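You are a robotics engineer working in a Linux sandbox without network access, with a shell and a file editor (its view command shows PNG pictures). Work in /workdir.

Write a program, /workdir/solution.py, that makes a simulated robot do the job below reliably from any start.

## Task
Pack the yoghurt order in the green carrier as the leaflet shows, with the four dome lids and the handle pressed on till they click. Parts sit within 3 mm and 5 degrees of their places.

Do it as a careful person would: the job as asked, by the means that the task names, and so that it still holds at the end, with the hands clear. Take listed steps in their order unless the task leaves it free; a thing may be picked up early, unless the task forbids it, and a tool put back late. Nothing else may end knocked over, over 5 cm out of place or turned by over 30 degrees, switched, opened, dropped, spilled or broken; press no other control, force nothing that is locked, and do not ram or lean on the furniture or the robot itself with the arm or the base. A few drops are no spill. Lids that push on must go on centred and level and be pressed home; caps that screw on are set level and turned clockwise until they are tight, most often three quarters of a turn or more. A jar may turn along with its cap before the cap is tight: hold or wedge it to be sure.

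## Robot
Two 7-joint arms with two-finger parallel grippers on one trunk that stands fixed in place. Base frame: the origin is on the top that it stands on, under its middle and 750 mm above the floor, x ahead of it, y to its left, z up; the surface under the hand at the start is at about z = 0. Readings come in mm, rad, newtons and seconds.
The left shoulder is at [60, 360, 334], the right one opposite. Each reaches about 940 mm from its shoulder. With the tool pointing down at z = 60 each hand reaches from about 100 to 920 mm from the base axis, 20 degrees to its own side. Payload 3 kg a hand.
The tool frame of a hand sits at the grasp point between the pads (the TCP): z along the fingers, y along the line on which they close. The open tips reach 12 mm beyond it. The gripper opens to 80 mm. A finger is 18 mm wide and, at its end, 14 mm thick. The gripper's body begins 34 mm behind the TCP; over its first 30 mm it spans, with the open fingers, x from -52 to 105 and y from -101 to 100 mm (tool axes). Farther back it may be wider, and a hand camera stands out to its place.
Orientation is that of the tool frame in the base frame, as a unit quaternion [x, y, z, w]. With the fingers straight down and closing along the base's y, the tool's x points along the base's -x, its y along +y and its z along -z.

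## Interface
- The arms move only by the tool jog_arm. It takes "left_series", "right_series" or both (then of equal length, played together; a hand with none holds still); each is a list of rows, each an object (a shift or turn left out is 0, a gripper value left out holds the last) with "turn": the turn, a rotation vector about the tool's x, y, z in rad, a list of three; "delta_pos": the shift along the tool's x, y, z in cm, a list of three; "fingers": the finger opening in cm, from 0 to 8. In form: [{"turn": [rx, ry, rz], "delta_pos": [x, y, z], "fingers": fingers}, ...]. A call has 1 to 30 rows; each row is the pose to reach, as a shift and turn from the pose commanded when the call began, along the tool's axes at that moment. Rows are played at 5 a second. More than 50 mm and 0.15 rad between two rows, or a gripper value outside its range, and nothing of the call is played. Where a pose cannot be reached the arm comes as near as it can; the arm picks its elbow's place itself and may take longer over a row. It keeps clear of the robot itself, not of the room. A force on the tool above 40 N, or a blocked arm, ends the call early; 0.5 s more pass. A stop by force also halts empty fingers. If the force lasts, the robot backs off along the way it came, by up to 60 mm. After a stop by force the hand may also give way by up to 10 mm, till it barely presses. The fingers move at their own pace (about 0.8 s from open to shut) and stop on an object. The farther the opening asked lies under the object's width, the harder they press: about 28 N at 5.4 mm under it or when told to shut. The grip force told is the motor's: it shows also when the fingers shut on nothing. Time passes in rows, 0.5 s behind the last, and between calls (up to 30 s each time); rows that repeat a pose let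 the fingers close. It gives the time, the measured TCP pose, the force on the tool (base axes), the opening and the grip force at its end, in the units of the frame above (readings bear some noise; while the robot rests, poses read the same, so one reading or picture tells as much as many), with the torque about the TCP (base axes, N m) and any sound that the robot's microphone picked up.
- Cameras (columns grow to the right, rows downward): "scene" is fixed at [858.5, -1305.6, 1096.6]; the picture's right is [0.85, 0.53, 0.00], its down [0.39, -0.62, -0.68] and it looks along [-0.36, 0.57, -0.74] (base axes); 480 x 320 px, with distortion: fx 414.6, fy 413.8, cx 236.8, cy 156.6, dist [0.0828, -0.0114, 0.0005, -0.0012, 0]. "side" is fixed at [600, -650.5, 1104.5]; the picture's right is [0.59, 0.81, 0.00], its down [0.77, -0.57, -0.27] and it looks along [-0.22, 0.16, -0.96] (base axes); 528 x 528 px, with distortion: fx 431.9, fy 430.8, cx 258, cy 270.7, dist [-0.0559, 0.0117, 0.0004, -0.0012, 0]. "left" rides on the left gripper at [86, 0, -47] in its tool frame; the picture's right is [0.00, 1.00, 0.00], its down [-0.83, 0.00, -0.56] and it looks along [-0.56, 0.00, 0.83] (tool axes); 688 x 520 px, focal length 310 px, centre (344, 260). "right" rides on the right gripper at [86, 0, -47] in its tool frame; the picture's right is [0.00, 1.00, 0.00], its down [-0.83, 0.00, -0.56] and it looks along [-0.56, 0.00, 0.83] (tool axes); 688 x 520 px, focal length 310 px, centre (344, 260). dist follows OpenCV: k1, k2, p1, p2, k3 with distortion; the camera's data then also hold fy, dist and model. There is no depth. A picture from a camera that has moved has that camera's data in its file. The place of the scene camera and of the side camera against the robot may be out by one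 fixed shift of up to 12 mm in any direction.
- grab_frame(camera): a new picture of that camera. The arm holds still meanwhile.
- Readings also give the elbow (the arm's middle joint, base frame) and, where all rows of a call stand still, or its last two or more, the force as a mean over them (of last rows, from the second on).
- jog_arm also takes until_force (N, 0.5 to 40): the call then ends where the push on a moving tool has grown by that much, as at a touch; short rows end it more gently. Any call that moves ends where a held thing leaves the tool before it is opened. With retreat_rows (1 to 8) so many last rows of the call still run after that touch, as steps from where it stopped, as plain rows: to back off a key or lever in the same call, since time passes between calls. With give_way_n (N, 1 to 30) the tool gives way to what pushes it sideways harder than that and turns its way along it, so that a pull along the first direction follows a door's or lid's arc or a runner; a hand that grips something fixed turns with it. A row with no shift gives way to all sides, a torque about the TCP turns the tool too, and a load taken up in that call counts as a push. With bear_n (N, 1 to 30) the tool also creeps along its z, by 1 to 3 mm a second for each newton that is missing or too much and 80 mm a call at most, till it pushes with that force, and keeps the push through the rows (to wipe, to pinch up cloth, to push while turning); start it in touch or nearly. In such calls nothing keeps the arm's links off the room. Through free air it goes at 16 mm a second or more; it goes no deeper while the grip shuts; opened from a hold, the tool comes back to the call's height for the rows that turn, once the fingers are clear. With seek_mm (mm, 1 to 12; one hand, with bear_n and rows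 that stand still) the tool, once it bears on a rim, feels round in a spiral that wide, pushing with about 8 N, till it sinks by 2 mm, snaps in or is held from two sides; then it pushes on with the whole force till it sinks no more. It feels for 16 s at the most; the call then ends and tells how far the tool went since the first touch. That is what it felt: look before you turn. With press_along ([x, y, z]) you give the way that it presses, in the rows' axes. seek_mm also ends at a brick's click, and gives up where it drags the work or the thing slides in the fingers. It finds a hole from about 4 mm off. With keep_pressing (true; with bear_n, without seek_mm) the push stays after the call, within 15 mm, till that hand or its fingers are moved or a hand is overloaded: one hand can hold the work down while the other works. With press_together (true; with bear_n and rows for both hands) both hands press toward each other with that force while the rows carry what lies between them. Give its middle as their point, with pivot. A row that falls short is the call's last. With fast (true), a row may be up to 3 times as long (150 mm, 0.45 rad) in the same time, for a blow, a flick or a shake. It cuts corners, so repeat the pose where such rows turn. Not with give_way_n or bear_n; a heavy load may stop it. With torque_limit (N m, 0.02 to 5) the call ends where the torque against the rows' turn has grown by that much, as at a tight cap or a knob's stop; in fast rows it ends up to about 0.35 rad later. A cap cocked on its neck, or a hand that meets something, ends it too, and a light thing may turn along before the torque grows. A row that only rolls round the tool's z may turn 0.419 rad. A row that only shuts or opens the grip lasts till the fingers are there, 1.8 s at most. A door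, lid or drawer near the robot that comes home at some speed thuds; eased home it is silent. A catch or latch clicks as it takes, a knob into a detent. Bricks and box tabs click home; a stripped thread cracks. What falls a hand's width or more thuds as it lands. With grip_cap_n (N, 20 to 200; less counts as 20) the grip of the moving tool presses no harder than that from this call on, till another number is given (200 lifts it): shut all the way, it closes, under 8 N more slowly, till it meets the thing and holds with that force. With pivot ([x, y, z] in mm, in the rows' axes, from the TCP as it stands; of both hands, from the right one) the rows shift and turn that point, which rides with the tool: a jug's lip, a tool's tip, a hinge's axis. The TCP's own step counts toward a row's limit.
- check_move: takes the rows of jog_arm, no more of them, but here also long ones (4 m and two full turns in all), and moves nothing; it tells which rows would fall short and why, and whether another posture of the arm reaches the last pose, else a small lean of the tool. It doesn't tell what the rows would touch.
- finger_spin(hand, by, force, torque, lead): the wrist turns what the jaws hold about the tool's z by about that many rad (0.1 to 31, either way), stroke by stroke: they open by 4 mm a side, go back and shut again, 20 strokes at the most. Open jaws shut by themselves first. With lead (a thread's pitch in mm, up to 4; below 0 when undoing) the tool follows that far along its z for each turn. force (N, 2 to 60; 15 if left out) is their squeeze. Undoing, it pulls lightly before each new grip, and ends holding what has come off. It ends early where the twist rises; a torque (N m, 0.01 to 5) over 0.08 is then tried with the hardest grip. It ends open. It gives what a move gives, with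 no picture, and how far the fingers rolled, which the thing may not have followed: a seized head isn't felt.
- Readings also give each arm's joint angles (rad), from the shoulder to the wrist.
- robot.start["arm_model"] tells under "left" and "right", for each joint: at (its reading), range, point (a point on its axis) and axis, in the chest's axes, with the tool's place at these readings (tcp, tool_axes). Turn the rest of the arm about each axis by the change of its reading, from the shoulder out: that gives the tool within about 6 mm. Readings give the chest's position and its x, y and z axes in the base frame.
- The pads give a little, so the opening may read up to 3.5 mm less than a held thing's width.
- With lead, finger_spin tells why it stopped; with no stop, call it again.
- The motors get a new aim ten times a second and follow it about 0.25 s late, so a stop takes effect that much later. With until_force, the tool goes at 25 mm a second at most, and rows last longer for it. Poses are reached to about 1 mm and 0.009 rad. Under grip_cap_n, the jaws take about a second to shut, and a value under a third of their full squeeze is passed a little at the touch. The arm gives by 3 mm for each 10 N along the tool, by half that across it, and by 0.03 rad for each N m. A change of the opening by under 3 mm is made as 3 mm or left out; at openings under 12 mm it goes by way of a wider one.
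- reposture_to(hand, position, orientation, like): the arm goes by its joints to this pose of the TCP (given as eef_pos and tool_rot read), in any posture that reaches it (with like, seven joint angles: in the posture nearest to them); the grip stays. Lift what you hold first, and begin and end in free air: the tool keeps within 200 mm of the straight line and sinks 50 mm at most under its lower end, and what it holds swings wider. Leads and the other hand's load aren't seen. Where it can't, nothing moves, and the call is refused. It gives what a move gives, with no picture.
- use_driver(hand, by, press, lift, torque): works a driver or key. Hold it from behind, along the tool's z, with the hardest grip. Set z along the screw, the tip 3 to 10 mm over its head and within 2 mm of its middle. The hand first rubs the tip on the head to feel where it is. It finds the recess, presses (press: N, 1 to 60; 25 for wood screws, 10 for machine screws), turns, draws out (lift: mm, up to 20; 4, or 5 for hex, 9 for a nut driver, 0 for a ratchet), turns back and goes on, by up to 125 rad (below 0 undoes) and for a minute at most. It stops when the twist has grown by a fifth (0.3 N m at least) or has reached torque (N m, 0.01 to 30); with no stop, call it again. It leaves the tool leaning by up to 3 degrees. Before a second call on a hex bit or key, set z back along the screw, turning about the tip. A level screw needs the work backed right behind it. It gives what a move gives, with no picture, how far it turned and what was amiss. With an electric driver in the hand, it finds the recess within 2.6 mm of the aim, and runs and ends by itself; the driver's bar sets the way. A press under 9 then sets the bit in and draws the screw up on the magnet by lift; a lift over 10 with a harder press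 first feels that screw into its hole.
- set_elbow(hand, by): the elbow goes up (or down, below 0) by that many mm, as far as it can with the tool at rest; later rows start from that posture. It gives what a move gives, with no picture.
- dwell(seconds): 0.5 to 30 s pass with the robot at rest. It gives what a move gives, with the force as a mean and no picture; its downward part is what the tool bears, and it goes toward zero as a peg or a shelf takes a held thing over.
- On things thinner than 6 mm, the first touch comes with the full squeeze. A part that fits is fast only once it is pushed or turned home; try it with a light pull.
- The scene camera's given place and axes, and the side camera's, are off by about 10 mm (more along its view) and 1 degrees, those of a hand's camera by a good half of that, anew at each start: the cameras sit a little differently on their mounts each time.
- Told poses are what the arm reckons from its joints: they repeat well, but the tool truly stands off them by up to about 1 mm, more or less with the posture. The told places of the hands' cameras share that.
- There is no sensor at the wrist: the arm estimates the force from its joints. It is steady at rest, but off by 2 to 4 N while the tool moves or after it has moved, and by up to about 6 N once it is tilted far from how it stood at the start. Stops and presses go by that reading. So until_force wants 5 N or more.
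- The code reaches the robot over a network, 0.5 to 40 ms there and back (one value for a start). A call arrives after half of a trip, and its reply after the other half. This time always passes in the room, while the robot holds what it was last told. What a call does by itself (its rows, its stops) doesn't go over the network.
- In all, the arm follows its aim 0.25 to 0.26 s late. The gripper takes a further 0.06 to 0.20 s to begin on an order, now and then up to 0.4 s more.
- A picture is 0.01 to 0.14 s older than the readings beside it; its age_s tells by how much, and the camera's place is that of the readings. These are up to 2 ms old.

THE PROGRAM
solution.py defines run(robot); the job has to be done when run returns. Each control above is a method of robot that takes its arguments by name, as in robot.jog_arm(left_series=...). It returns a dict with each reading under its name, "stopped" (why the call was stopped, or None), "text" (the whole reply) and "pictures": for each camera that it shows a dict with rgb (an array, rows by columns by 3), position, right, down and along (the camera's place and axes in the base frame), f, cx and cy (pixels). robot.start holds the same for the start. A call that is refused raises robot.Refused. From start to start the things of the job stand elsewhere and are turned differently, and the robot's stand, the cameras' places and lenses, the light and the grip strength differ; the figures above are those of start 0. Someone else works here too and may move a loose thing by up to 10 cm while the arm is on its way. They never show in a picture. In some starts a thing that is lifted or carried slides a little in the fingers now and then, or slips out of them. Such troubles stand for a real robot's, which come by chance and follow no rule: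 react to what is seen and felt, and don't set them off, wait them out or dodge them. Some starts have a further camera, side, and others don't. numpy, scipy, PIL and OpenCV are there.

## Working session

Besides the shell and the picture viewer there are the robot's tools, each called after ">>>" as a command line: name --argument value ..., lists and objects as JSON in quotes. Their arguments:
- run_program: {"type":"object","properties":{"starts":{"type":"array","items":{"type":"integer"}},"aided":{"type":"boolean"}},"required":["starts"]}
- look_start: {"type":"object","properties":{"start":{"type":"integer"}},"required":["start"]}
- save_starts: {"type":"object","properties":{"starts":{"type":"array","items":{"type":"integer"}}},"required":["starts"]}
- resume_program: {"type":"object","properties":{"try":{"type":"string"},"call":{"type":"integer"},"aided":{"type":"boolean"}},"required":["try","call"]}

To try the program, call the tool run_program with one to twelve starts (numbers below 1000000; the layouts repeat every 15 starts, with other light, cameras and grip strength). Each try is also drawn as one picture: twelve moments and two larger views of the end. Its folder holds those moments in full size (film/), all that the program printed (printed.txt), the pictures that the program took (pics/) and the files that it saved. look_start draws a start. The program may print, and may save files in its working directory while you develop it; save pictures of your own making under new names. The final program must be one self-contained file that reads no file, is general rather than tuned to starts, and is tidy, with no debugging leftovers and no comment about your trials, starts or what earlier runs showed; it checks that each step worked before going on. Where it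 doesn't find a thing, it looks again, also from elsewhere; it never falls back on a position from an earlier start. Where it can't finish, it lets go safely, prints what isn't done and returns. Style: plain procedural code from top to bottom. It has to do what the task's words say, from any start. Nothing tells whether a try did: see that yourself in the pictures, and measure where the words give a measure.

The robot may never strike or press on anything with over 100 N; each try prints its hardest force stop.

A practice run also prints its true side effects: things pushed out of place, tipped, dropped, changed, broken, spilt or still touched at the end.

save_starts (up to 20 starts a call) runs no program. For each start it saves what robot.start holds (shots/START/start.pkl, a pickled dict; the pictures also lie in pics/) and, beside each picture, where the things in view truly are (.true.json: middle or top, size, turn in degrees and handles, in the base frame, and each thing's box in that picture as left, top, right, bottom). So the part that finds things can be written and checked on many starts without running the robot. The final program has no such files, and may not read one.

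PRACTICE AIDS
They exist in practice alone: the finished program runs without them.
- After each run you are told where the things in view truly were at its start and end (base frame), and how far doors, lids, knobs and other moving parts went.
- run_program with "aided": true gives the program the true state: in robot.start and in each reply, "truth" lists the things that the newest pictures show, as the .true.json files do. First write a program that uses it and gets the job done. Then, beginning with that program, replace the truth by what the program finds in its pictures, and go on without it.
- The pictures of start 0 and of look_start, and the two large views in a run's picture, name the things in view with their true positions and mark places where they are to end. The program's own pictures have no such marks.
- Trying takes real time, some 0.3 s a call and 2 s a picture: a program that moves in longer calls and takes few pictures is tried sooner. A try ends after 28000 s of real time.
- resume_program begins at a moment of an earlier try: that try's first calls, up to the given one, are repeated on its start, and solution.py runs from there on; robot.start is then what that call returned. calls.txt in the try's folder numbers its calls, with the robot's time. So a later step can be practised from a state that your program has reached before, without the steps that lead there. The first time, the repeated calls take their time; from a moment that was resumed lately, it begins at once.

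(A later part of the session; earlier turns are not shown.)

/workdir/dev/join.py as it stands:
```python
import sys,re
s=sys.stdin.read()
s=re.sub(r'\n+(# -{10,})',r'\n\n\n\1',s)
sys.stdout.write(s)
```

```bash
cd /workdir && ls && wc -l src/*.py && ls runs | tail -30 && cat dev/build.sh
```

```text
__pycache__
data
dev
pics
runs
shots
solution.py
src
start0
truth_all.txt
   11 src/a_head.py
   64 src/b_geo.py
  187 src/c_arm.py
   80 src/d_move.py
  164 src/e_shape.py
  182 src/f_fit.py
  343 src/g_find.py
  222 src/h_plan.py
  153 src/i_see.py
  283 src/j_do.py
   36 src/k_job.py
 1725 total
012_start11
012_start13
012_start14
012_start17
012_start22
012_start24
012_start25
012_start27
012_start5
012_start6
012_start8
013_start14
014_start30
014_start31
014_start32
014_start33
014_start34
014_start35
014_start36
014_start37
014_start38
014_start40
014_start42
014_start44
015_start45
015_start46
015_start48
015_start51
015_start54
015_start58
cd /workdir
if [ "$1" = final ]; then cat src/[a-y]_*.py | grep -v '^ *trace(' | python3 dev/join.py > solution.py
else cat src/[a-y]_*.py dev/wrap.py $1 > solution.py; fi
python3 -m py_compile solution.py
```

```bash
cd /workdir && cat src/a_head.py src/b_geo.py src/c_arm.py src/d_move.py
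```

```text
"""Packs the yoghurt order with the right arm, guided by the camera on its hand.

Lengths are in mm. A pose is a 4 x 4 matrix in the base frame. A part's own frame sits in the
middle of its foot with z up. All that is known of the robot and the table is kept in one
dict, `world`.
"""
import cv2
import numpy as np
from scipy.spatial import ConvexHull, cKDTree
from scipy.spatial.transform import Rotation

# ---------------------------------------------------------------- poses

X, Y, Z = 0, 1, 2


def shift(x=0.0, y=0.0, z=0.0):
    pose = np.zeros(np.broadcast(x, y, z).shape + (4, 4)) + np.eye(4)
    pose[..., X, 3], pose[..., Y, 3], pose[..., Z, 3] = x, y, z
    return pose


def turn(axis, angle):
    i, j = (axis + 1) % 3, (axis + 2) % 3
    pose = np.zeros(np.shape(angle) + (4, 4)) + np.eye(4)
    pose[..., i, i] = pose[..., j, j] = np.cos(angle)
    pose[..., j, i], pose[..., i, j] = np.sin(angle), -np.sin(angle)
    return pose


def stepped(pose, step, pivot=None):
    """The pose shifted by step[:3] and turned about a pivot by the rotation vector step[3:]."""
    pivot = pose[:3, 3] if pivot is None else pivot
    move = shift(*(pivot + step[:3]))
    move[:3, :3] = Rotation.from_rotvec(step[3:]).as_matrix()
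    return move @ shift(*-pivot) @ pose


def between(start, end):
    """The shift and rotation vector that lead from one pose to another, in the first's axes."""
    move = np.linalg.inv(start) @ end
    return move[:3, 3], Rotation.from_matrix(move[:3, :3]).as_rotvec()


def line_frame(start, end):
    """A frame at one point whose z points to another."""
    x, y, z = end - start
    return shift(*start) @ turn(Z, np.arctan2(y, x)) @ turn(Y, np.arctan2(np.hypot(x, y), z))


def carried(pose, points):
    return points @ np.swapaxes(pose[..., :3, :3], -1, -2) + pose[..., None, :3, 3]


def norm(vectors):
    return np.sqrt((vectors * vectors).sum(-1))


def tilt(pose):
    return np.degrees(np.arccos(np.clip(pose[..., Z, Z], -1, 1)))


def grid(*axes):
    return np.stack(np.meshgrid(*axes, indexing="ij"), -1).reshape(-1, len(axes))


def span(low, high, step):
    return np.linspace(low, high, int(np.ceil((high - low) / step)) + 1)


def pointing_down(yaw, lean):
    """Tool axes. At yaw 0 the camera is on the robot's side; a lean raises the camera's side."""
    return turn(Z, np.radians(yaw)) @ turn(Y, np.pi + np.radians(lean))


# ---------------------------------------------------------------- the arm and its clearance

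SHOULDER, LEFT_SHOULDER = np.array([[60.0, -360.0, 334.0], [60.0, 360.0, 334.0]])
JOINT_LOW = np.array([-2.862, -1.728, -2.862, 0.105, -2.862, -0.576, -3.648])
JOINT_HIGH = np.array([2.862, 1.728, 2.862, 3.037, 2.862, 3.124, 2.077])
WRIST_ROLLS = np.linspace(-3.5, 1.95, 130)
ELBOW_LEAST_X, ELBOW_LEAST_Z = -100.0, 440.0  # a wall stands behind the arm, and the leaflet beside it
SELF_MARGIN = 40  # the robot keeps this far from itself
CAMERA = np.array([[0, -0.827, -0.562, 85.8], [1, 0, 0, 0], [0, -0.562, 0.827, -47.4], [0, 0, 0, 1]])


def arm_frames(joints):
    """Frames of the upper arm, the elbow, the wrist and the tool."""
    q = np.moveaxis(joints, -1, 0)
    upper = shift(*SHOULDER) @ turn(Z, q[0]) @ turn(Y, q[1]) @ turn(Z, q[2])
    elbow = upper @ shift(82.5, 0, 316) @ turn(Y, q[3])
    wrist = elbow @ shift(-82.5, 0, 384) @ turn(Z, q[4]) @ turn(Y, q[5])
    return upper, elbow, wrist, wrist @ shift(-88, 0, 207) @ turn(Z, q[6])


def postures(tool):
    """Joint angles that reach a tool pose, four for each wrist roll; NaN where there are none."""
    wrist = tool[..., None, :, :] @ turn(Z, -WRIST_ROLLS) @ shift(88, 0, -207)
    axes, reach = wrist[..., :3, :3], wrist[..., :3, 3] - SHOULDER
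    seen = np.einsum("...ij,...i->...j", axes, reach)
    upper, fore = np.hypot(82.5, 316), np.hypot(82.5, 384)
    found = []
    with np.errstate(invalid="ignore", divide="ignore"):
        inner = np.arccos((upper ** 2 + fore ** 2 - norm(reach) ** 2) / (2 * upper * fore))
        q4 = np.pi + np.arctan(82.5 / 316) + np.arctan(82.5 / 384) - inner
        across = 82.5 * np.cos(q4) - 316 * np.sin(q4) - 82.5
        along = 82.5 * np.sin(q4) + 316 * np.cos(q4) + 384
        for side in (1, -1):
            swing = np.arccos(along / np.hypot(seen[..., X], seen[..., Z]))
            q6 = (np.arctan2(-seen[..., X], seen[..., Z]) + side * swing + 2) % (2 * np.pi) - 2
            ahead = np.cos(q6) * seen[..., X] + np.sin(q6) * seen[..., Z]
            q5 = -np.arctan2(seen[..., Y] / across, ahead / across)
            m = axes @ (turn(Y, -q6) @ turn(Z, -q5) @ turn(Y, -q4))[..., :3, :3]
            for s in (1, -1):
                q1 = np.arctan2(s * m[..., Y, Z], s * m[..., X, Z])
                q3 = np.arctan2(s * m[..., Z, Y], -s * m[..., Z, X])
                q2 = s * np.arccos(m[..., Z, Z])
                found.append(np.stack([q1, q2, q3, q4, q5, q6, WRIST_ROLLS + 0 * q4], -1))
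    return np.concatenate(found, -2)


def joint_room(joints):
    return np.nan_to_num(np.minimum(joints - JOINT_LOW, JOINT_HIGH - joints), nan=-1.0)


def arm_room(world, joints):
    """How far the arm's links stay from the wall, the table, the things and the robot itself."""
    upper, elbow, wrist, tool = arm_frames(joints)
    upper_end = (upper @ shift(z=316))[..., :3, 3]
    wall = np.minimum(upper_end[..., X], elbow[..., X, 3]) - ELBOW_LEAST_X
    moving = np.concatenate([
        carried(elbow, np.array([[-82.5, 0, 200], [-82.5, 0, 290]])),
        carried(wrist, np.array([[0, 0, 0], [-88, 0, -25], [-88, 0, 60.0]])),
        carried(tool, np.array([[0, 65, -68], [0, -65, -68], [85, 0, -72], [0, 0, -15.0]]))], -2)
    radii = np.array([62, 70, 62, 52, 55, 42, 42, 32, 35])
    posts = np.array([[60, -360, z] for z in (40, 110, 180, 260, 334)]
                     + [[0, 0, z] for z in range(40, 800, 60)], float)
    housing = carried(shift(*SHOULDER) @ turn(Z, joints[..., 0]), np.array([[0, 88, 0], [0, -88, 0.0]]))
    links = np.concatenate([carried(upper, np.array([[0, 0, 90], [0, 0, 180.0]])), housing], -2)
    to_links = norm(moving[..., None, :] - links[..., None, :, :]) - 50
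    to_links[..., :2, :2] = np.inf
    own = np.minimum(norm(moving[..., None, :] - posts).min(-1) - 76, to_links.min(-1))
    own -= SELF_MARGIN - 6 * min(world["doubt"], 3)
    things = world["tree"].query(moving[..., :5, :])[0] - radii[:5]
    table = moving[..., :5, Z] - radii[:5] - world["floor"]
    return np.minimum.reduce([wall + 10, upper_end[..., Z] - ELBOW_LEAST_Z + 10,
                              (own - radii).min(-1), things.min(-1), table.min(-1)])


def hand_boxes(gap):
    """The hand as boxes in the tool frame, each from its low to its high corner; fingers first."""
    g = gap / 2
    finger = np.array([[[-9, g, -7], [9, g + 14, 12]], [[-10, g + 2, -16], [10, g + 19, -7]],
                       [[-11, g + 6, -36], [11, g + 27, -16]]])
    body = np.array([[[-22, -96, -50], [22, 96, -34]], [[-29, -103, -105], [29, 103, -44]],
                     [[-53, -19, -105], [-28, 19, -44]], [[28, -24, -105], [106, 24, -46]]])
    return np.concatenate([finger, finger * [1, -1, 1], body])


def box_corners(boxes):
    picks = grid([0, 1], [0, 1], [0, 1])
    return boxes[:, picks, [X, Y, Z]]


def hand_room(tools, boxes, cloud, floor):
    """For each tool pose, how far the boxes stay from the points of a cloud and from the floor."""
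    middles, halves = boxes.mean(1), np.abs(boxes[:, 1] - boxes[:, 0]) / 2
    corners = box_corners(boxes).reshape(-1, 3)
    low, high = corners.min(0) - 30, corners.max(0) + 30
    room = []
    for tool in tools.reshape(-1, 4, 4):
        points = (cloud - tool[:3, 3]) @ tool[:3, :3]
        points = points[((points > low) & (points < high)).all(1)]
        beyond = np.abs(points[:, None] - middles) - halves
        gaps = norm(np.maximum(beyond, 0)) + np.minimum(beyond.max(-1), 0)
        room.append(min(gaps.min(initial=30), carried(tool, corners)[:, Z].min() - floor))
    return np.reshape(room, tools.shape[:-2])


def best_posture(world, tools, near):
    """A posture at the first tool pose from which the others can be reached, and its cost."""
    joints = postures(tools)
    room = joint_room(joints)
    margin = np.minimum(room[0].min(-1), room[:, :, 3:].min((0, 2)))
    usable = np.flatnonzero(margin > 0.05)
    if len(usable) == 0:
        return None, np.inf
    joints, margin = joints[:, usable], margin[usable]
    clear = arm_room(world, joints).min(0)
    cost = (40 * np.maximum(0.25 - margin, 0) ** 2 / 0.25 + np.maximum(50 - clear, 0) / 20
            + 6 * (np.abs(joints[0, :, 4]) > 1.7) + sum(8 * (norm(joints[0] - other) < 0.5) for other in world["refused"])
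            + np.abs(joints[0]) @ [0.1, 0, 0.35, 0, 0.9, 0, 0] + np.abs(joints[0] - near).sum(-1) / 10)
    cost[clear < 10] = np.inf
    return joints[0, np.argmin(cost)], cost.min()


def way_is_clear(world, start, end):
    """Whether the arm can go straight from one posture to another, the tool staying fairly level."""
    share = np.linspace(0, 1, int(np.abs(end - start).max() / 0.06) + 3)[:, None]
    joints = start + share * (end - start)
    tools = arm_frames(joints)[3]
    path = tools[:, :3, 3]
    leans = 180 - tilt(tools)
    if (norm(path - path[0] - share * (path[-1] - path[0])).max() > 130
            or path[:, Z].min() < min(path[0, Z], path[-1, Z]) - 35
            or leans.max() > max(leans[0], leans[-1], 40) + 10):
        return False
    arm = arm_room(world, joints)
    if arm.min() < min(arm[0], arm[-1], 20) - 5:
        return False
    hand = hand_room(tools, moving_boxes(world), world["cloud"], world["floor"])
    ease = np.minimum(norm(path - path[0]) / 8 + hand[0], norm(path - path[-1]) / 8 + hand[-1]) - 3
    return (hand >= np.minimum(ease, 15)).all()


def find_way(world, goal, straight):
    """Postures to pass through to the goal posture, or None; the straight way only if that is allowed.

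    Ways are grown from both ends till two of them meet.
    """
    start = np.array(world["reading"]["right_joint angles"])
    if straight and way_is_clear(world, start, goal):
        return [goal]
    trees = [[start]], [[goal]]
    for attempt in range(500):
        ends = [tree[world["random"].integers(len(tree))][-1] for tree in trees]
        via = random_posture(world, *ends, min(0.4 + attempt / 60, 1.5))
        if via is None:
            continue
        links = [next((way + [via] for way in sorted(tree, key=lambda way: norm(way[-1] - via) + len(way) / 3)[:3]
                       if way_is_clear(world, way[-1], via)), None) for tree in trees]
        if all(links):
            return shortened(world, links[0] + links[1][-2::-1], straight)
        for tree, link in zip(trees, links):
            tree += [link] if link else []
    return None


def shortened(world, way, straight):
    """The way after its start, without the postures that can be left out."""
    for i in range(len(way) - 2, 0, -1):
        if (straight or len(way) > 3) and way_is_clear(world, way[i - 1], way[i + 1]):
            del way[i]
    return way[1:]


def random_posture(world, start, goal, spread):
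    """A posture in free air somewhere above the way between two others, or None."""
    random = world["random"]
    middle = start + random.uniform(0, 1) * (goal - start)
    tool = arm_frames(middle)[3]
    tool[Z, 3] = np.clip(tool[Z, 3], arm_frames(np.array([start, goal]))[3][:, Z, 3].min(), 350)
    lift = [30, 0, 60, 0, 0, 0] + random.normal(0, [40, 40, 35, 0.12, 0.12, 0.25])
    tool = stepped(tool, spread * lift)
    joints = postures(tool)
    joints = joints[joint_room(joints).min(-1) > 0.06]
    joints = joints[arm_room(world, joints) > 20]
    if len(joints) == 0 or hand_room(tool, moving_boxes(world), world["cloud"], world["floor"]) < 20:
        return None
    return joints[np.argmin(norm(joints - middle))]


# ---------------------------------------------------------------- moving


def note(world, reply):
    """Keeps a reply's readings, and tells whether its move ran to the end."""
    world["reading"] = reply
    world["clicks"] += "snap" in str(reply.get("heard", ""))
    shift_off, turn_off = between(world["aim"], tool_pose(world))
    arrived = not reply["stopped"] and norm(shift_off) < 2.5 and norm(turn_off) < 0.025
    sprung = not reply["stopped"] and norm(np.array(reply["right_contact_force"])) > 7
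    if not arrived and not sprung:
        world["aim"] = tool_pose(world)
    return arrived


def tool_pose(world, hand="right"):
    pose = shift(*world["reading"][hand + "_eef_pos"])
    pose[:3, :3] = Rotation.from_quat(world["reading"][hand + "_tool_rot"]).as_matrix()
    return pose


def finger_gap(world):
    return world["reading"]["right_finger_gap"]


def straight_rows(start, end, step):
    move, spin = between(start, end)
    count = int(min(max(norm(move) / step, norm(spin) / 0.12), 29)) + 1
    return [{"delta_pos": list(move * i / count / 10), "turn": list(spin * i / count)}
            for i in range(1, count + 1)]


def glide(world, target, step=25, **options):
    """Moves the tool along a straight line, and tells whether it got there."""
    rows = straight_rows(world["aim"], target, step)
    world["aim"] = target
    return note(world, world["robot"].jog_arm(right_series=rows, **options))


def set_fingers(world, gap, hand="right"):
    note(world, world["robot"].jog_arm(**{hand + "_series": [{"fingers": gap / 10}] * 2}, grip_cap_n=20))


def swing(world, joints):
    """Moves the arm by its joints, and tells whether it got there. The robot may refuse the way."""
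    tool = arm_frames(joints)[3]
    reply = world["robot"].reposture_to(hand="right", position=list(tool[:3, 3]), like=list(joints),
                                        orientation=list(Rotation.from_matrix(tool[:3, :3]).as_quat()))
    world["aim"] = tool
    return note(world, reply)


def travel(world, goal):
    """Takes the arm through free air to a posture, and tells whether it got there."""
    for straight in (True, False, False):
        way = find_way(world, goal, straight)
        try:
            return way is not None and all(swing(world, joints) for joints in way)
        except world["robot"].Refused:
            trace("   REFUSED", np.array(world["reading"]["right_joint angles"]), way)
            continue
    world["refused"].append(goal)
    return False


def glide_left(world, target, step=40, **options):
    """Moves the left tool along a straight line, and tells whether it got there."""
    note(world, world["robot"].jog_arm(left_series=straight_rows(tool_pose(world, "left"), target, step), **options))
    shift_off, turn_off = between(tool_pose(world, "left"), target)
    trace("left", shift_off, turn_off * 57, np.array(world["reading"]["left_joint angles"]))
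    return norm(shift_off) < 4 and norm(turn_off) < 0.05


def park_left_arm(world):
    """Takes the left hand up and away to its own side."""
    glide_left(world, shift(z=350 - tool_pose(world, "left")[Z, 3]) @ tool_pose(world, "left"))
    glide_left(world, shift(500, 350, 350) @ pointing_down(0, 0))
    return tool_pose(world, "left")[Y, 3] > 250
```

```bash
cd /workdir && cat src/e_shape.py src/f_fit.py
```

```text
# ---------------------------------------------------------------- shapes of the things

MAT_TOP = 8.0

# Round parts: the outline as (radius, height) from foot to top, and the circles that show as edges.
PROFILES = {
    "pot": [(21, 0), (27, 57), (29, 57), (29, 60)],
    "berry": [(23.5, 0), (23.5, 7), (28.5, 7), (28.5, 9), (25, 9), (25, 21.6)],
    "lid": [(31.4, 0), (31.4, 6.5), (28.5, 8.4), (26.5, 23.2)],
    "honey": [(17, 0), (17, 35), (16.4, 35), (16.4, 45)],
}
RINGS = {
    "pot": [(20.7, 0.6), (24.7, 34), (26.6, 53), (29, 57), (28.9, 59.3), (26.1, 60)],
    "berry": [(28.5, 7), (28.5, 9.2), (25.3, 9.3), (24.9, 21.6)],
    "lid": [(31.2, 0.3), (31.4, 6.4), (28.5, 8.4), (26.5, 23.3)],
    "honey": [(17, 0.9), (16.8, 35.8), (16.6, 43.8), (14.1, 45)],
}
PROFILES["granola"], RINGS["granola"] = PROFILES["berry"], RINGS["berry"]

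# Flat parts stand in their x-z plane: their thickness, and the right half of their outline from the foot up.
PLATES = {
    "spoon": (2.0, [(4, 0), (4.8, 2), (4.25, 60), (5.2, 64.5), (9, 70.5), (11, 76), (12, 83), (11.3, 89.5),
                    (8.5, 95), (3.5, 99.5)]),
    "handle": (4.0, [(30, 0), (30, 26), (50, 26), (50, 130), (40, 140)]),
}
HANDLE_HOLE = [(36, 122), (36, 100)]

# Blocks: length, width, height, and their openings as (x, y, radius) or (x, y, half length, half width).
POT_POCKETS = [(45 * i, 45 * j) for i in (1, -1) for j in (1, -1)]
HONEY_POCKETS = [(101, 0), (-101, 0)]
SPOON_SLOTS = [(101 * i, 55 * j) for i in (1, -1) for j in (1, -1)]
RACK_SLOTS = {"spoon": [(x, -30) for x in (-75, -25, 25, 75)], "handle": [(0, 30)]}
BLOCKS = {
    "carrier": (250, 170, 34, [(*p, 25.1) for p in POT_POCKETS] + [(*p, 17.7) for p in HONEY_POCKETS]
                + [(*p, 5.3, 1.7) for p in SPOON_SLOTS] + [(0, 0, 30.4, 2.25)]),
    "rack": (200, 96, 30, []),
}
CHAMFER = 1.6

# The leaflet is on a wedge that faces along its x. Its frame is in the middle of the lower edge.
LEAFLET_SLOPE, LEAFLET_WIDTH, LEAFLET_HEIGHT = np.radians(60), 420, 280
LEAFLET_LINES = (-210, -200, -67, 67, 200, 210)  # its sides, and the lines between its pictures


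def centre(thing):
    return (thing["pose"] @ [0, 0, HEIGHTS[thing["kind"]] / 2, 1])[:3]


def circle(x, y, z, radius, count):
    """Points on a level circle, and its direction at each."""
    a = np.arange(count) * 2 * np.pi / count
    return (np.c_[x + radius * np.cos(a), y + radius * np.sin(a), z + 0 * a], np.c_[-np.sin(a), np.cos(a), 0 * a])


def line(start, end, step):
    count = max(round(norm(end - start) / step), 1)
    share = (np.arange(count)[:, None] + 0.5) / count
    return start + share * (end - start), (end - start) / norm(end - start) + 0 * share


def joined(pieces):
    return tuple(np.concatenate(column) for column in zip(*pieces))


def polygon(corners, step):
    return joined([line(a, b, step) for a, b in zip(corners, np.roll(corners, -1, 0))])


def rectangle(x, y, z, a, b, step):
    return polygon(np.array([[x + a, y + b, z], [x - a, y + b, z], [x - a, y - b, z], [x + a, y - b, z]], float), step)


def mirrored(half):
    """The corners of a flat part's outline, from its right half."""
    return np.insert(np.vstack([half, np.multiply(half[::-1], [-1, 1])]).astype(float), Y, 0, 1)


def edges(kind, eye):
    """Points on the edges that show from an eye, and the edges' directions; all in the thing's frame."""
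    if kind == "leaflet":
        top = LEAFLET_HEIGHT * np.array([-1 / np.tan(LEAFLET_SLOPE), 0, 1])
        return joined([line(0.1 * top + [0, y, 0], 0.7 * top + [0, y, 0], 8) for y in LEAFLET_LINES])
    if kind in BLOCKS:
        length, width, top, openings = BLOCKS[kind]
        return joined([rectangle(0, 0, top, length / 2, width / 2, 8)] + [
            circle(x, y, top - CHAMFER, size[0], 24) if len(size) == 1 else rectangle(x, y, top - CHAMFER, *size, 5)
            for x, y, *size in openings])
    points, ways = plate_edges(kind, eye) if kind in PLATES else round_edges(kind, eye)
    shown = faces_eye(kind, points, eye) | (kind == "lid")
    return points[shown], ways[shown]


def plate_edges(kind, eye):
    """The outlines of both faces; seen edge-on, also the ends of the strip that shows."""
    thickness, half = PLATES[kind]
    loop, face = mirrored(half), np.array([0, thickness / 2, 0])
    if kind == "spoon":
        points, ways = joined([line(a, b, 4 if abs(a - b)[Z] > 20 else 1.5) for a, b in zip(loop, np.roll(loop, -1, 0))])
    else:
        points, ways = joined([polygon(loop, 6), polygon(mirrored(HANDLE_HOLE), 6)])
    pieces = [(points + face, ways), (points - face, ways)]
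    if abs(eye[Y]) < 0.2 * norm(eye):
        facing = np.cross(np.roll(loop, -1, 0) - loop, eye - loop)[:, Y] > 0
        pieces += [line(end - 0.7 * face, end + 0.7 * face, 0.4) for end in loop[facing != np.roll(facing, 1)]]
    return joined(pieces)


def round_edges(kind, eye):
    """The circles, and the sides as they show against the background."""
    pieces = [circle(0, 0, z, r, 36) for r, z in RINGS[kind]]
    profile = PROFILES[kind]
    for (r0, z0), (r1, z1) in zip(profile, profile[1:]):
        reach = r0 + (r1 - r0) / max(z1 - z0, 1e-6) * (eye[Z] - z0)
        if z1 - z0 > 5 and abs(reach) < norm(eye[:2]):
            for a in np.arctan2(eye[Y], eye[X]) + np.arccos(reach / norm(eye[:2])) * np.array([1, -1]):
                out = np.array([np.cos(a), np.sin(a), 0])
                pieces.append(line(r0 * out + [0, 0, z0], r1 * out + [0, 0, z1], 3.5))
    return joined(pieces)


def faces_eye(kind, points, eye):
    """Which points of a part its own body does not hide. A face that is seen at a graze counts as hidden."""
    steps = np.array([0.7, 1.5, 3, 6, 10, 15, 21, 28, 36, 46, 58, 80])[:, None]
    probes = points + steps[..., None] * (eye - points) / norm(eye - points)[:, None]
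    thickness, half = PLATES.get(kind) or (0, PROFILES[kind])
    radii, levels = np.transpose(half)
    solid = np.interp(probes[..., Z], levels, radii, left=0, right=0)
    if thickness:
        return ((np.abs(probes[..., X]) > solid - 0.2) | (np.abs(probes[..., Y]) > thickness / 2 + steps / 16)).all(0)
    return (norm(probes[..., :2]) > solid - 0.5).all(0)


def surface(kind):
    """Points all over a thing's surface, in its frame."""
    if kind == "leaflet":
        points = grid(span(0, 1, 0.1), span(-0.5, 0.5, 0.025), span(0, 1, 0.04))
        back, side, level = points[(points[:, X] == 0) | (np.abs(points[:, Y]) == 0.5)].T
        depth = LEAFLET_HEIGHT / np.tan(LEAFLET_SLOPE)
        return np.c_[-depth * (level + back * (1 - level)), LEAFLET_WIDTH * side, LEAFLET_HEIGHT * level]
    if kind in BLOCKS:
        length, width, top, _ = BLOCKS[kind]
        return np.vstack([grid(span(-length / 2, length / 2, 11), span(-width / 2, width / 2, 11), [top])]
                         + [rectangle(0, 0, z, length / 2, width / 2, 8)[0] for z in span(0, top, 12)])
    if kind in PLATES:
        thickness, half = PLATES[kind]
        return np.vstack([polygon(mirrored(half) * [share, 1, 1] + [0, y, 0], 6)[0] for y in (thickness / 2, -thickness / 2)
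                          for share in span(0, 1, 12 / np.max(half, 0)[0])[1:]])
    radii, levels = np.transpose(PROFILES[kind])
    bands = [(np.interp(z, levels, radii), z) for z in span(0, levels[-1], 11)[1:-1]]
    tops = [(r, levels[-1]) for r in span(0, radii[-1], 11)[:-1]]
    return np.vstack([circle(0, 0, z, r, int(r) + 2)[0] for r, z in PROFILES[kind] + bands + tops])


def hull_planes(points):
    return np.unique(ConvexHull(points).equations.round(3), axis=0)


KINDS = [*PROFILES, *PLATES, *BLOCKS, "leaflet"]
SURFACES = {kind: surface(kind) for kind in KINDS}
HEIGHTS = {kind: SURFACES[kind][:, Z].max() for kind in KINDS}
HULLS = {kind: hull_planes(np.vstack([circle(0, 0, z, r + 0.5, 12)[0] for r, z in PROFILES[kind]])
                           if kind in PROFILES else SURFACES[kind]) for kind in KINDS}


# ---------------------------------------------------------------- pictures, and fitting shapes to them


def make_view(picture, gap):
    """A picture of the hand camera with its edge map and the tool's pose."""
    told = shift(*picture["position"])
    told[:3, :3] = Rotation.from_matrix(np.c_[picture["right"], picture["down"], picture["along"]]).as_matrix()
    colour = cv2.GaussianBlur(picture["rgb"].astype(np.float32), (0, 0), 0.7)
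    across, down = cv2.Sobel(np.sqrt(colour + 8), -1, 1, 0), cv2.Sobel(np.sqrt(colour + 8), -1, 0, 1)
    tensor = np.dstack([(across * across).sum(2), (across * down).sum(2), (down * down).sum(2)])
    tensor /= np.percentile(tensor[..., 0] + tensor[..., 2], 35) + 0.1
    lens = picture["f"], np.array([picture["cx"], picture["cy"]]) - 0.5
    view = dict(rgb=picture["rgb"], colour=colour, tensor=tensor, lens=lens, tool=told @ np.linalg.inv(CAMERA), held=[])
    free = np.zeros(colour.shape[:2], np.uint8)
    free[4:-4, 4:-4] = 1
    for corners in box_corners(hand_boxes(gap)[:6]):
        outline = cv2.convexHull(pixels(view, carried(np.linalg.inv(CAMERA), corners)).astype(np.int32))
        cv2.fillConvexPoly(free, outline, 0)
    view["free"] = cv2.erode(free, np.ones((13, 13), np.uint8), borderValue=1)
    return view


def grab(world):
    return world["robot"].grab_frame(camera="right")["pictures"]["right"]


def look(world):
    view = make_view(grab(world), finger_gap(world))
    if world["held"]:
        view["held"] = [dict(world["held"], pose=view["tool"] @ world["in_hand"])]
    return view


def camera_pose(world, view):
    return view["tool"] @ world["mount"]


def pixels(view, seen):
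    focal, middle = view["lens"]
    return focal * seen[..., :2] / np.maximum(seen[..., 2:], 1) + middle


def project(world, view, points):
    return pixels(view, carried(np.linalg.inv(camera_pose(world, view)), points))


def sample(image, places, how=cv2.INTER_LINEAR):
    """An image's values at a table of pixel places; zero outside."""
    return cv2.remap(image, np.clip(places, -9, 9999).astype(np.float32), None, how)


def in_sight(world, view, points, others):
    """Which points lie in the picture and behind neither the fingers nor other things."""
    shown = sample(view["free"], project(world, view, points)[None], cv2.INTER_NEAREST)[0] > 0
    eye = camera_pose(world, view)[:3, 3]
    for other in others + view["held"]:
        planes = HULLS[other["kind"]] @ np.linalg.inv(other["pose"])
        start, rate = points @ planes[:, :3].T + planes[:, 3], (eye - points) @ planes[:, :3].T
        cut = -start / np.where(np.abs(rate) < 1e-9, 1e-9, rate)
        enters, leaves = np.where(rate < 0, cut, 0).max(1), np.where(rate >= 0, cut, 1).min(1)
        shown &= np.maximum(enters, 0) >= leaves
    return shown


def measure(world, view, thing, others, reach):
    """For each edge point in sight: the picture's edges across it, and how motions shift it.

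    The first is a table of edge strength (0 to 1) in quarter pixels, up to reach pixels to both
    sides. The second is in pixels for each step of the thing (6) and of the camera (6).
    """
    camera = camera_pose(world, view)
    points, ways = edges(thing["kind"], (np.linalg.inv(thing["pose"]) @ camera)[:3, 3])
    points, ways = carried(thing["pose"], points), ways @ thing["pose"][:3, :3].T
    shown = in_sight(world, view, points, others)
    if shown.sum() < 8:
        return np.zeros((0, 8 * reach + 1)), np.zeros((0, 12))
    points, ways = points[shown], ways[shown]
    seen = carried(np.linalg.inv(camera), points)
    places = pixels(view, seen)
    normals = (project(world, view, points + ways / 10) - places) @ [[0, 1], [-1, 0]]
    normals /= norm(normals)[:, None] + 1e-9
    offsets = np.arange(-4 * reach - 1, 4 * reach + 2) / 4
    tensor = sample(view["tensor"], places[:, None] + offsets[:, None] * normals[:, None], cv2.INTER_LANCZOS4)
    u, v = normals[:, :1], normals[:, 1:]
    energy = u * u * tensor[..., 0] + 2 * u * v * tensor[..., 1] + v * v * tensor[..., 2]
    total = np.maximum(tensor[..., 0] + tensor[..., 2], 0)
    strength = np.maximum(4 * energy - 3 * total, 0) / (total + 6) * (0.7 + 0.3 * total / (total + 150))
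    peaks = (energy[:, 1:-1] > energy[:, :-2]) & (energy[:, 1:-1] >= energy[:, 2:])
    pull = np.c_[normals, -(normals * seen[:, :2]).sum(1) / seen[:, Z]] * view["lens"][0] / seen[:, 2:]
    outside = pull @ camera[:3, :3].T
    slopes = np.c_[outside, np.cross(points - centre(thing), outside), -pull, -np.cross(seen, pull)]
    return np.minimum(strength[:, 1:-1], 1) * peaks, slopes


def smeared(table, width):
    """Each entry raised to the best of its neighbours along the row, the farther ones counting less."""
    best = table.copy()
    for step in range(1, min(int(10 * width), table.shape[1])):
        fade = np.exp(-0.5 * (step / 4 / width) ** 2)
        np.maximum(best[:, step:], fade * table[:, :-step], out=best[:, step:])
        np.maximum(best[:, :-step], fade * table[:, step:], out=best[:, :-step])
    return best


def neighbours(world, thing):
    """The things that may hide part of this one."""
    return [other for other in world["things"] if other is not thing and other is not world["held"]
            and other["kind"] != "leaflet" and norm(centre(other) - centre(thing)) < 260]


def scored(world, thing, views, others):
    """The thing with its number of edge points in sight, and the share of them that the views bear out."""
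    table = joined([measure(world, view, thing, others, 3) for view in views])[0]
    return dict(thing, score=smeared(table, 0.8)[:, 12].sum() / (len(table) + 4), points=len(table))


def fit(world, thing, views, spread, frame=None, others=None, mount_spread=(0,) * 6):
    """The thing moved to where its edges best meet those in the views, with a score from 0 to 1.

    spread tells how far its pose may be off along and about a frame's axes, its own if none is given
    (mm, degrees), and mount_spread the same for the camera on the hand, which is corrected as well.
    """
    others = neighbours(world, thing) if others is None else others
    frame = thing["pose"] @ shift(z=HEIGHTS[thing["kind"]] / 2) if frame is None else frame
    thing = dict(thing, score=0.0, points=0)
    basis = np.diag(np.r_[spread, mount_spread] * np.tile(np.repeat([1, np.pi / 180], 3), 2))
    basis[3:6] = frame[:3, :3] @ basis[3:6]
    basis[:3] = frame[:3, :3] @ basis[:3] + np.cross(basis[3:6], centre(thing) - frame[:3, 3], axis=0)
    basis = basis[:, basis.any(0)]
    taken = np.zeros(basis.shape[1])
    for scale, width in ((1, 0), (0.4, 0), (0.15, 0), (0, 1.2), (0, 0.8), (0, 0.6)):
        reach = 3
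        if scale:
            slopes = joined([measure(world, view, thing, others, 1) for view in views])[1] @ basis
            reach += int(min(2.5 * scale * norm(slopes).mean(), 45)) if len(slopes) else 0
        table, slopes = joined([measure(world, view, thing, others, reach) for view in views])
        if len(table) == 0:
            return thing
        if scale:
            step = coarse_step(world["random"], table, slopes @ basis, taken, scale)
        else:
            step = fine_step(table, slopes @ basis, taken, width)
        taken += step
        thing["pose"] = stepped(thing["pose"], basis[:6] @ step, centre(thing))
        world["mount"] = world["mount"] @ stepped(np.eye(4), basis[6:] @ step)
    return scored(world, thing, views, others)


def best_fit(world, thing, poses, views, spread, frame=None, others=None):
    """The best of the fits that begin at several poses."""
    fits = [fit(world, dict(thing, pose=pose), views, spread, frame, others) for pose in poses]
    return max(fits, key=lambda seen: seen["score"])


def coarse_step(random, table, slopes, taken, scale):
    """Tries many steps at random, closing in on the one that brings most edge points onto edges."""
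    rows = random.permutation(len(table))[:260]
    table, slopes = table[rows], slopes[rows]
    middle = table.shape[1] // 2
    mean, cover = np.zeros(len(taken)), scale ** 2 * np.eye(len(taken))
    for _ in range(5):
        width = np.sqrt(((slopes @ cover) * slopes).sum(1).mean()) / 5 + 0.6
        wide = np.pad(smeared(table, min(width, 3)), ((0, 0), (1, 1)))
        steps = random.multivariate_normal(mean, 1.3 * cover + 1e-6 * np.eye(len(taken)), 700)
        columns = np.clip(4 * steps @ slopes.T + middle + 1.5, 0, wide.shape[1] - 1).astype(int)
        gain = wide[np.arange(len(wide)), columns].mean(1) - 0.006 * norm(taken + steps) ** 2
        best = steps[np.argsort(-gain)[:25]]
        mean, cover = best[:8].mean(0), np.atleast_2d(np.cov(best.T))
    return mean


def fine_step(table, slopes, taken, width):
    """A least-squares step that takes each edge point to its nearest good edge."""
    offsets = (np.arange(table.shape[1]) - table.shape[1] // 2) / 4
    step = np.zeros(len(taken))
    for _ in range(3):
        fits = table * np.exp(-0.5 * ((offsets - (slopes @ step)[:, None]) / width) ** 2)
        weighted = slopes.T * fits.max(1)
        step = np.linalg.solve(weighted @ slopes + np.eye(len(taken)), weighted @ offsets[fits.argmax(1)] - taken)
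    return step
```

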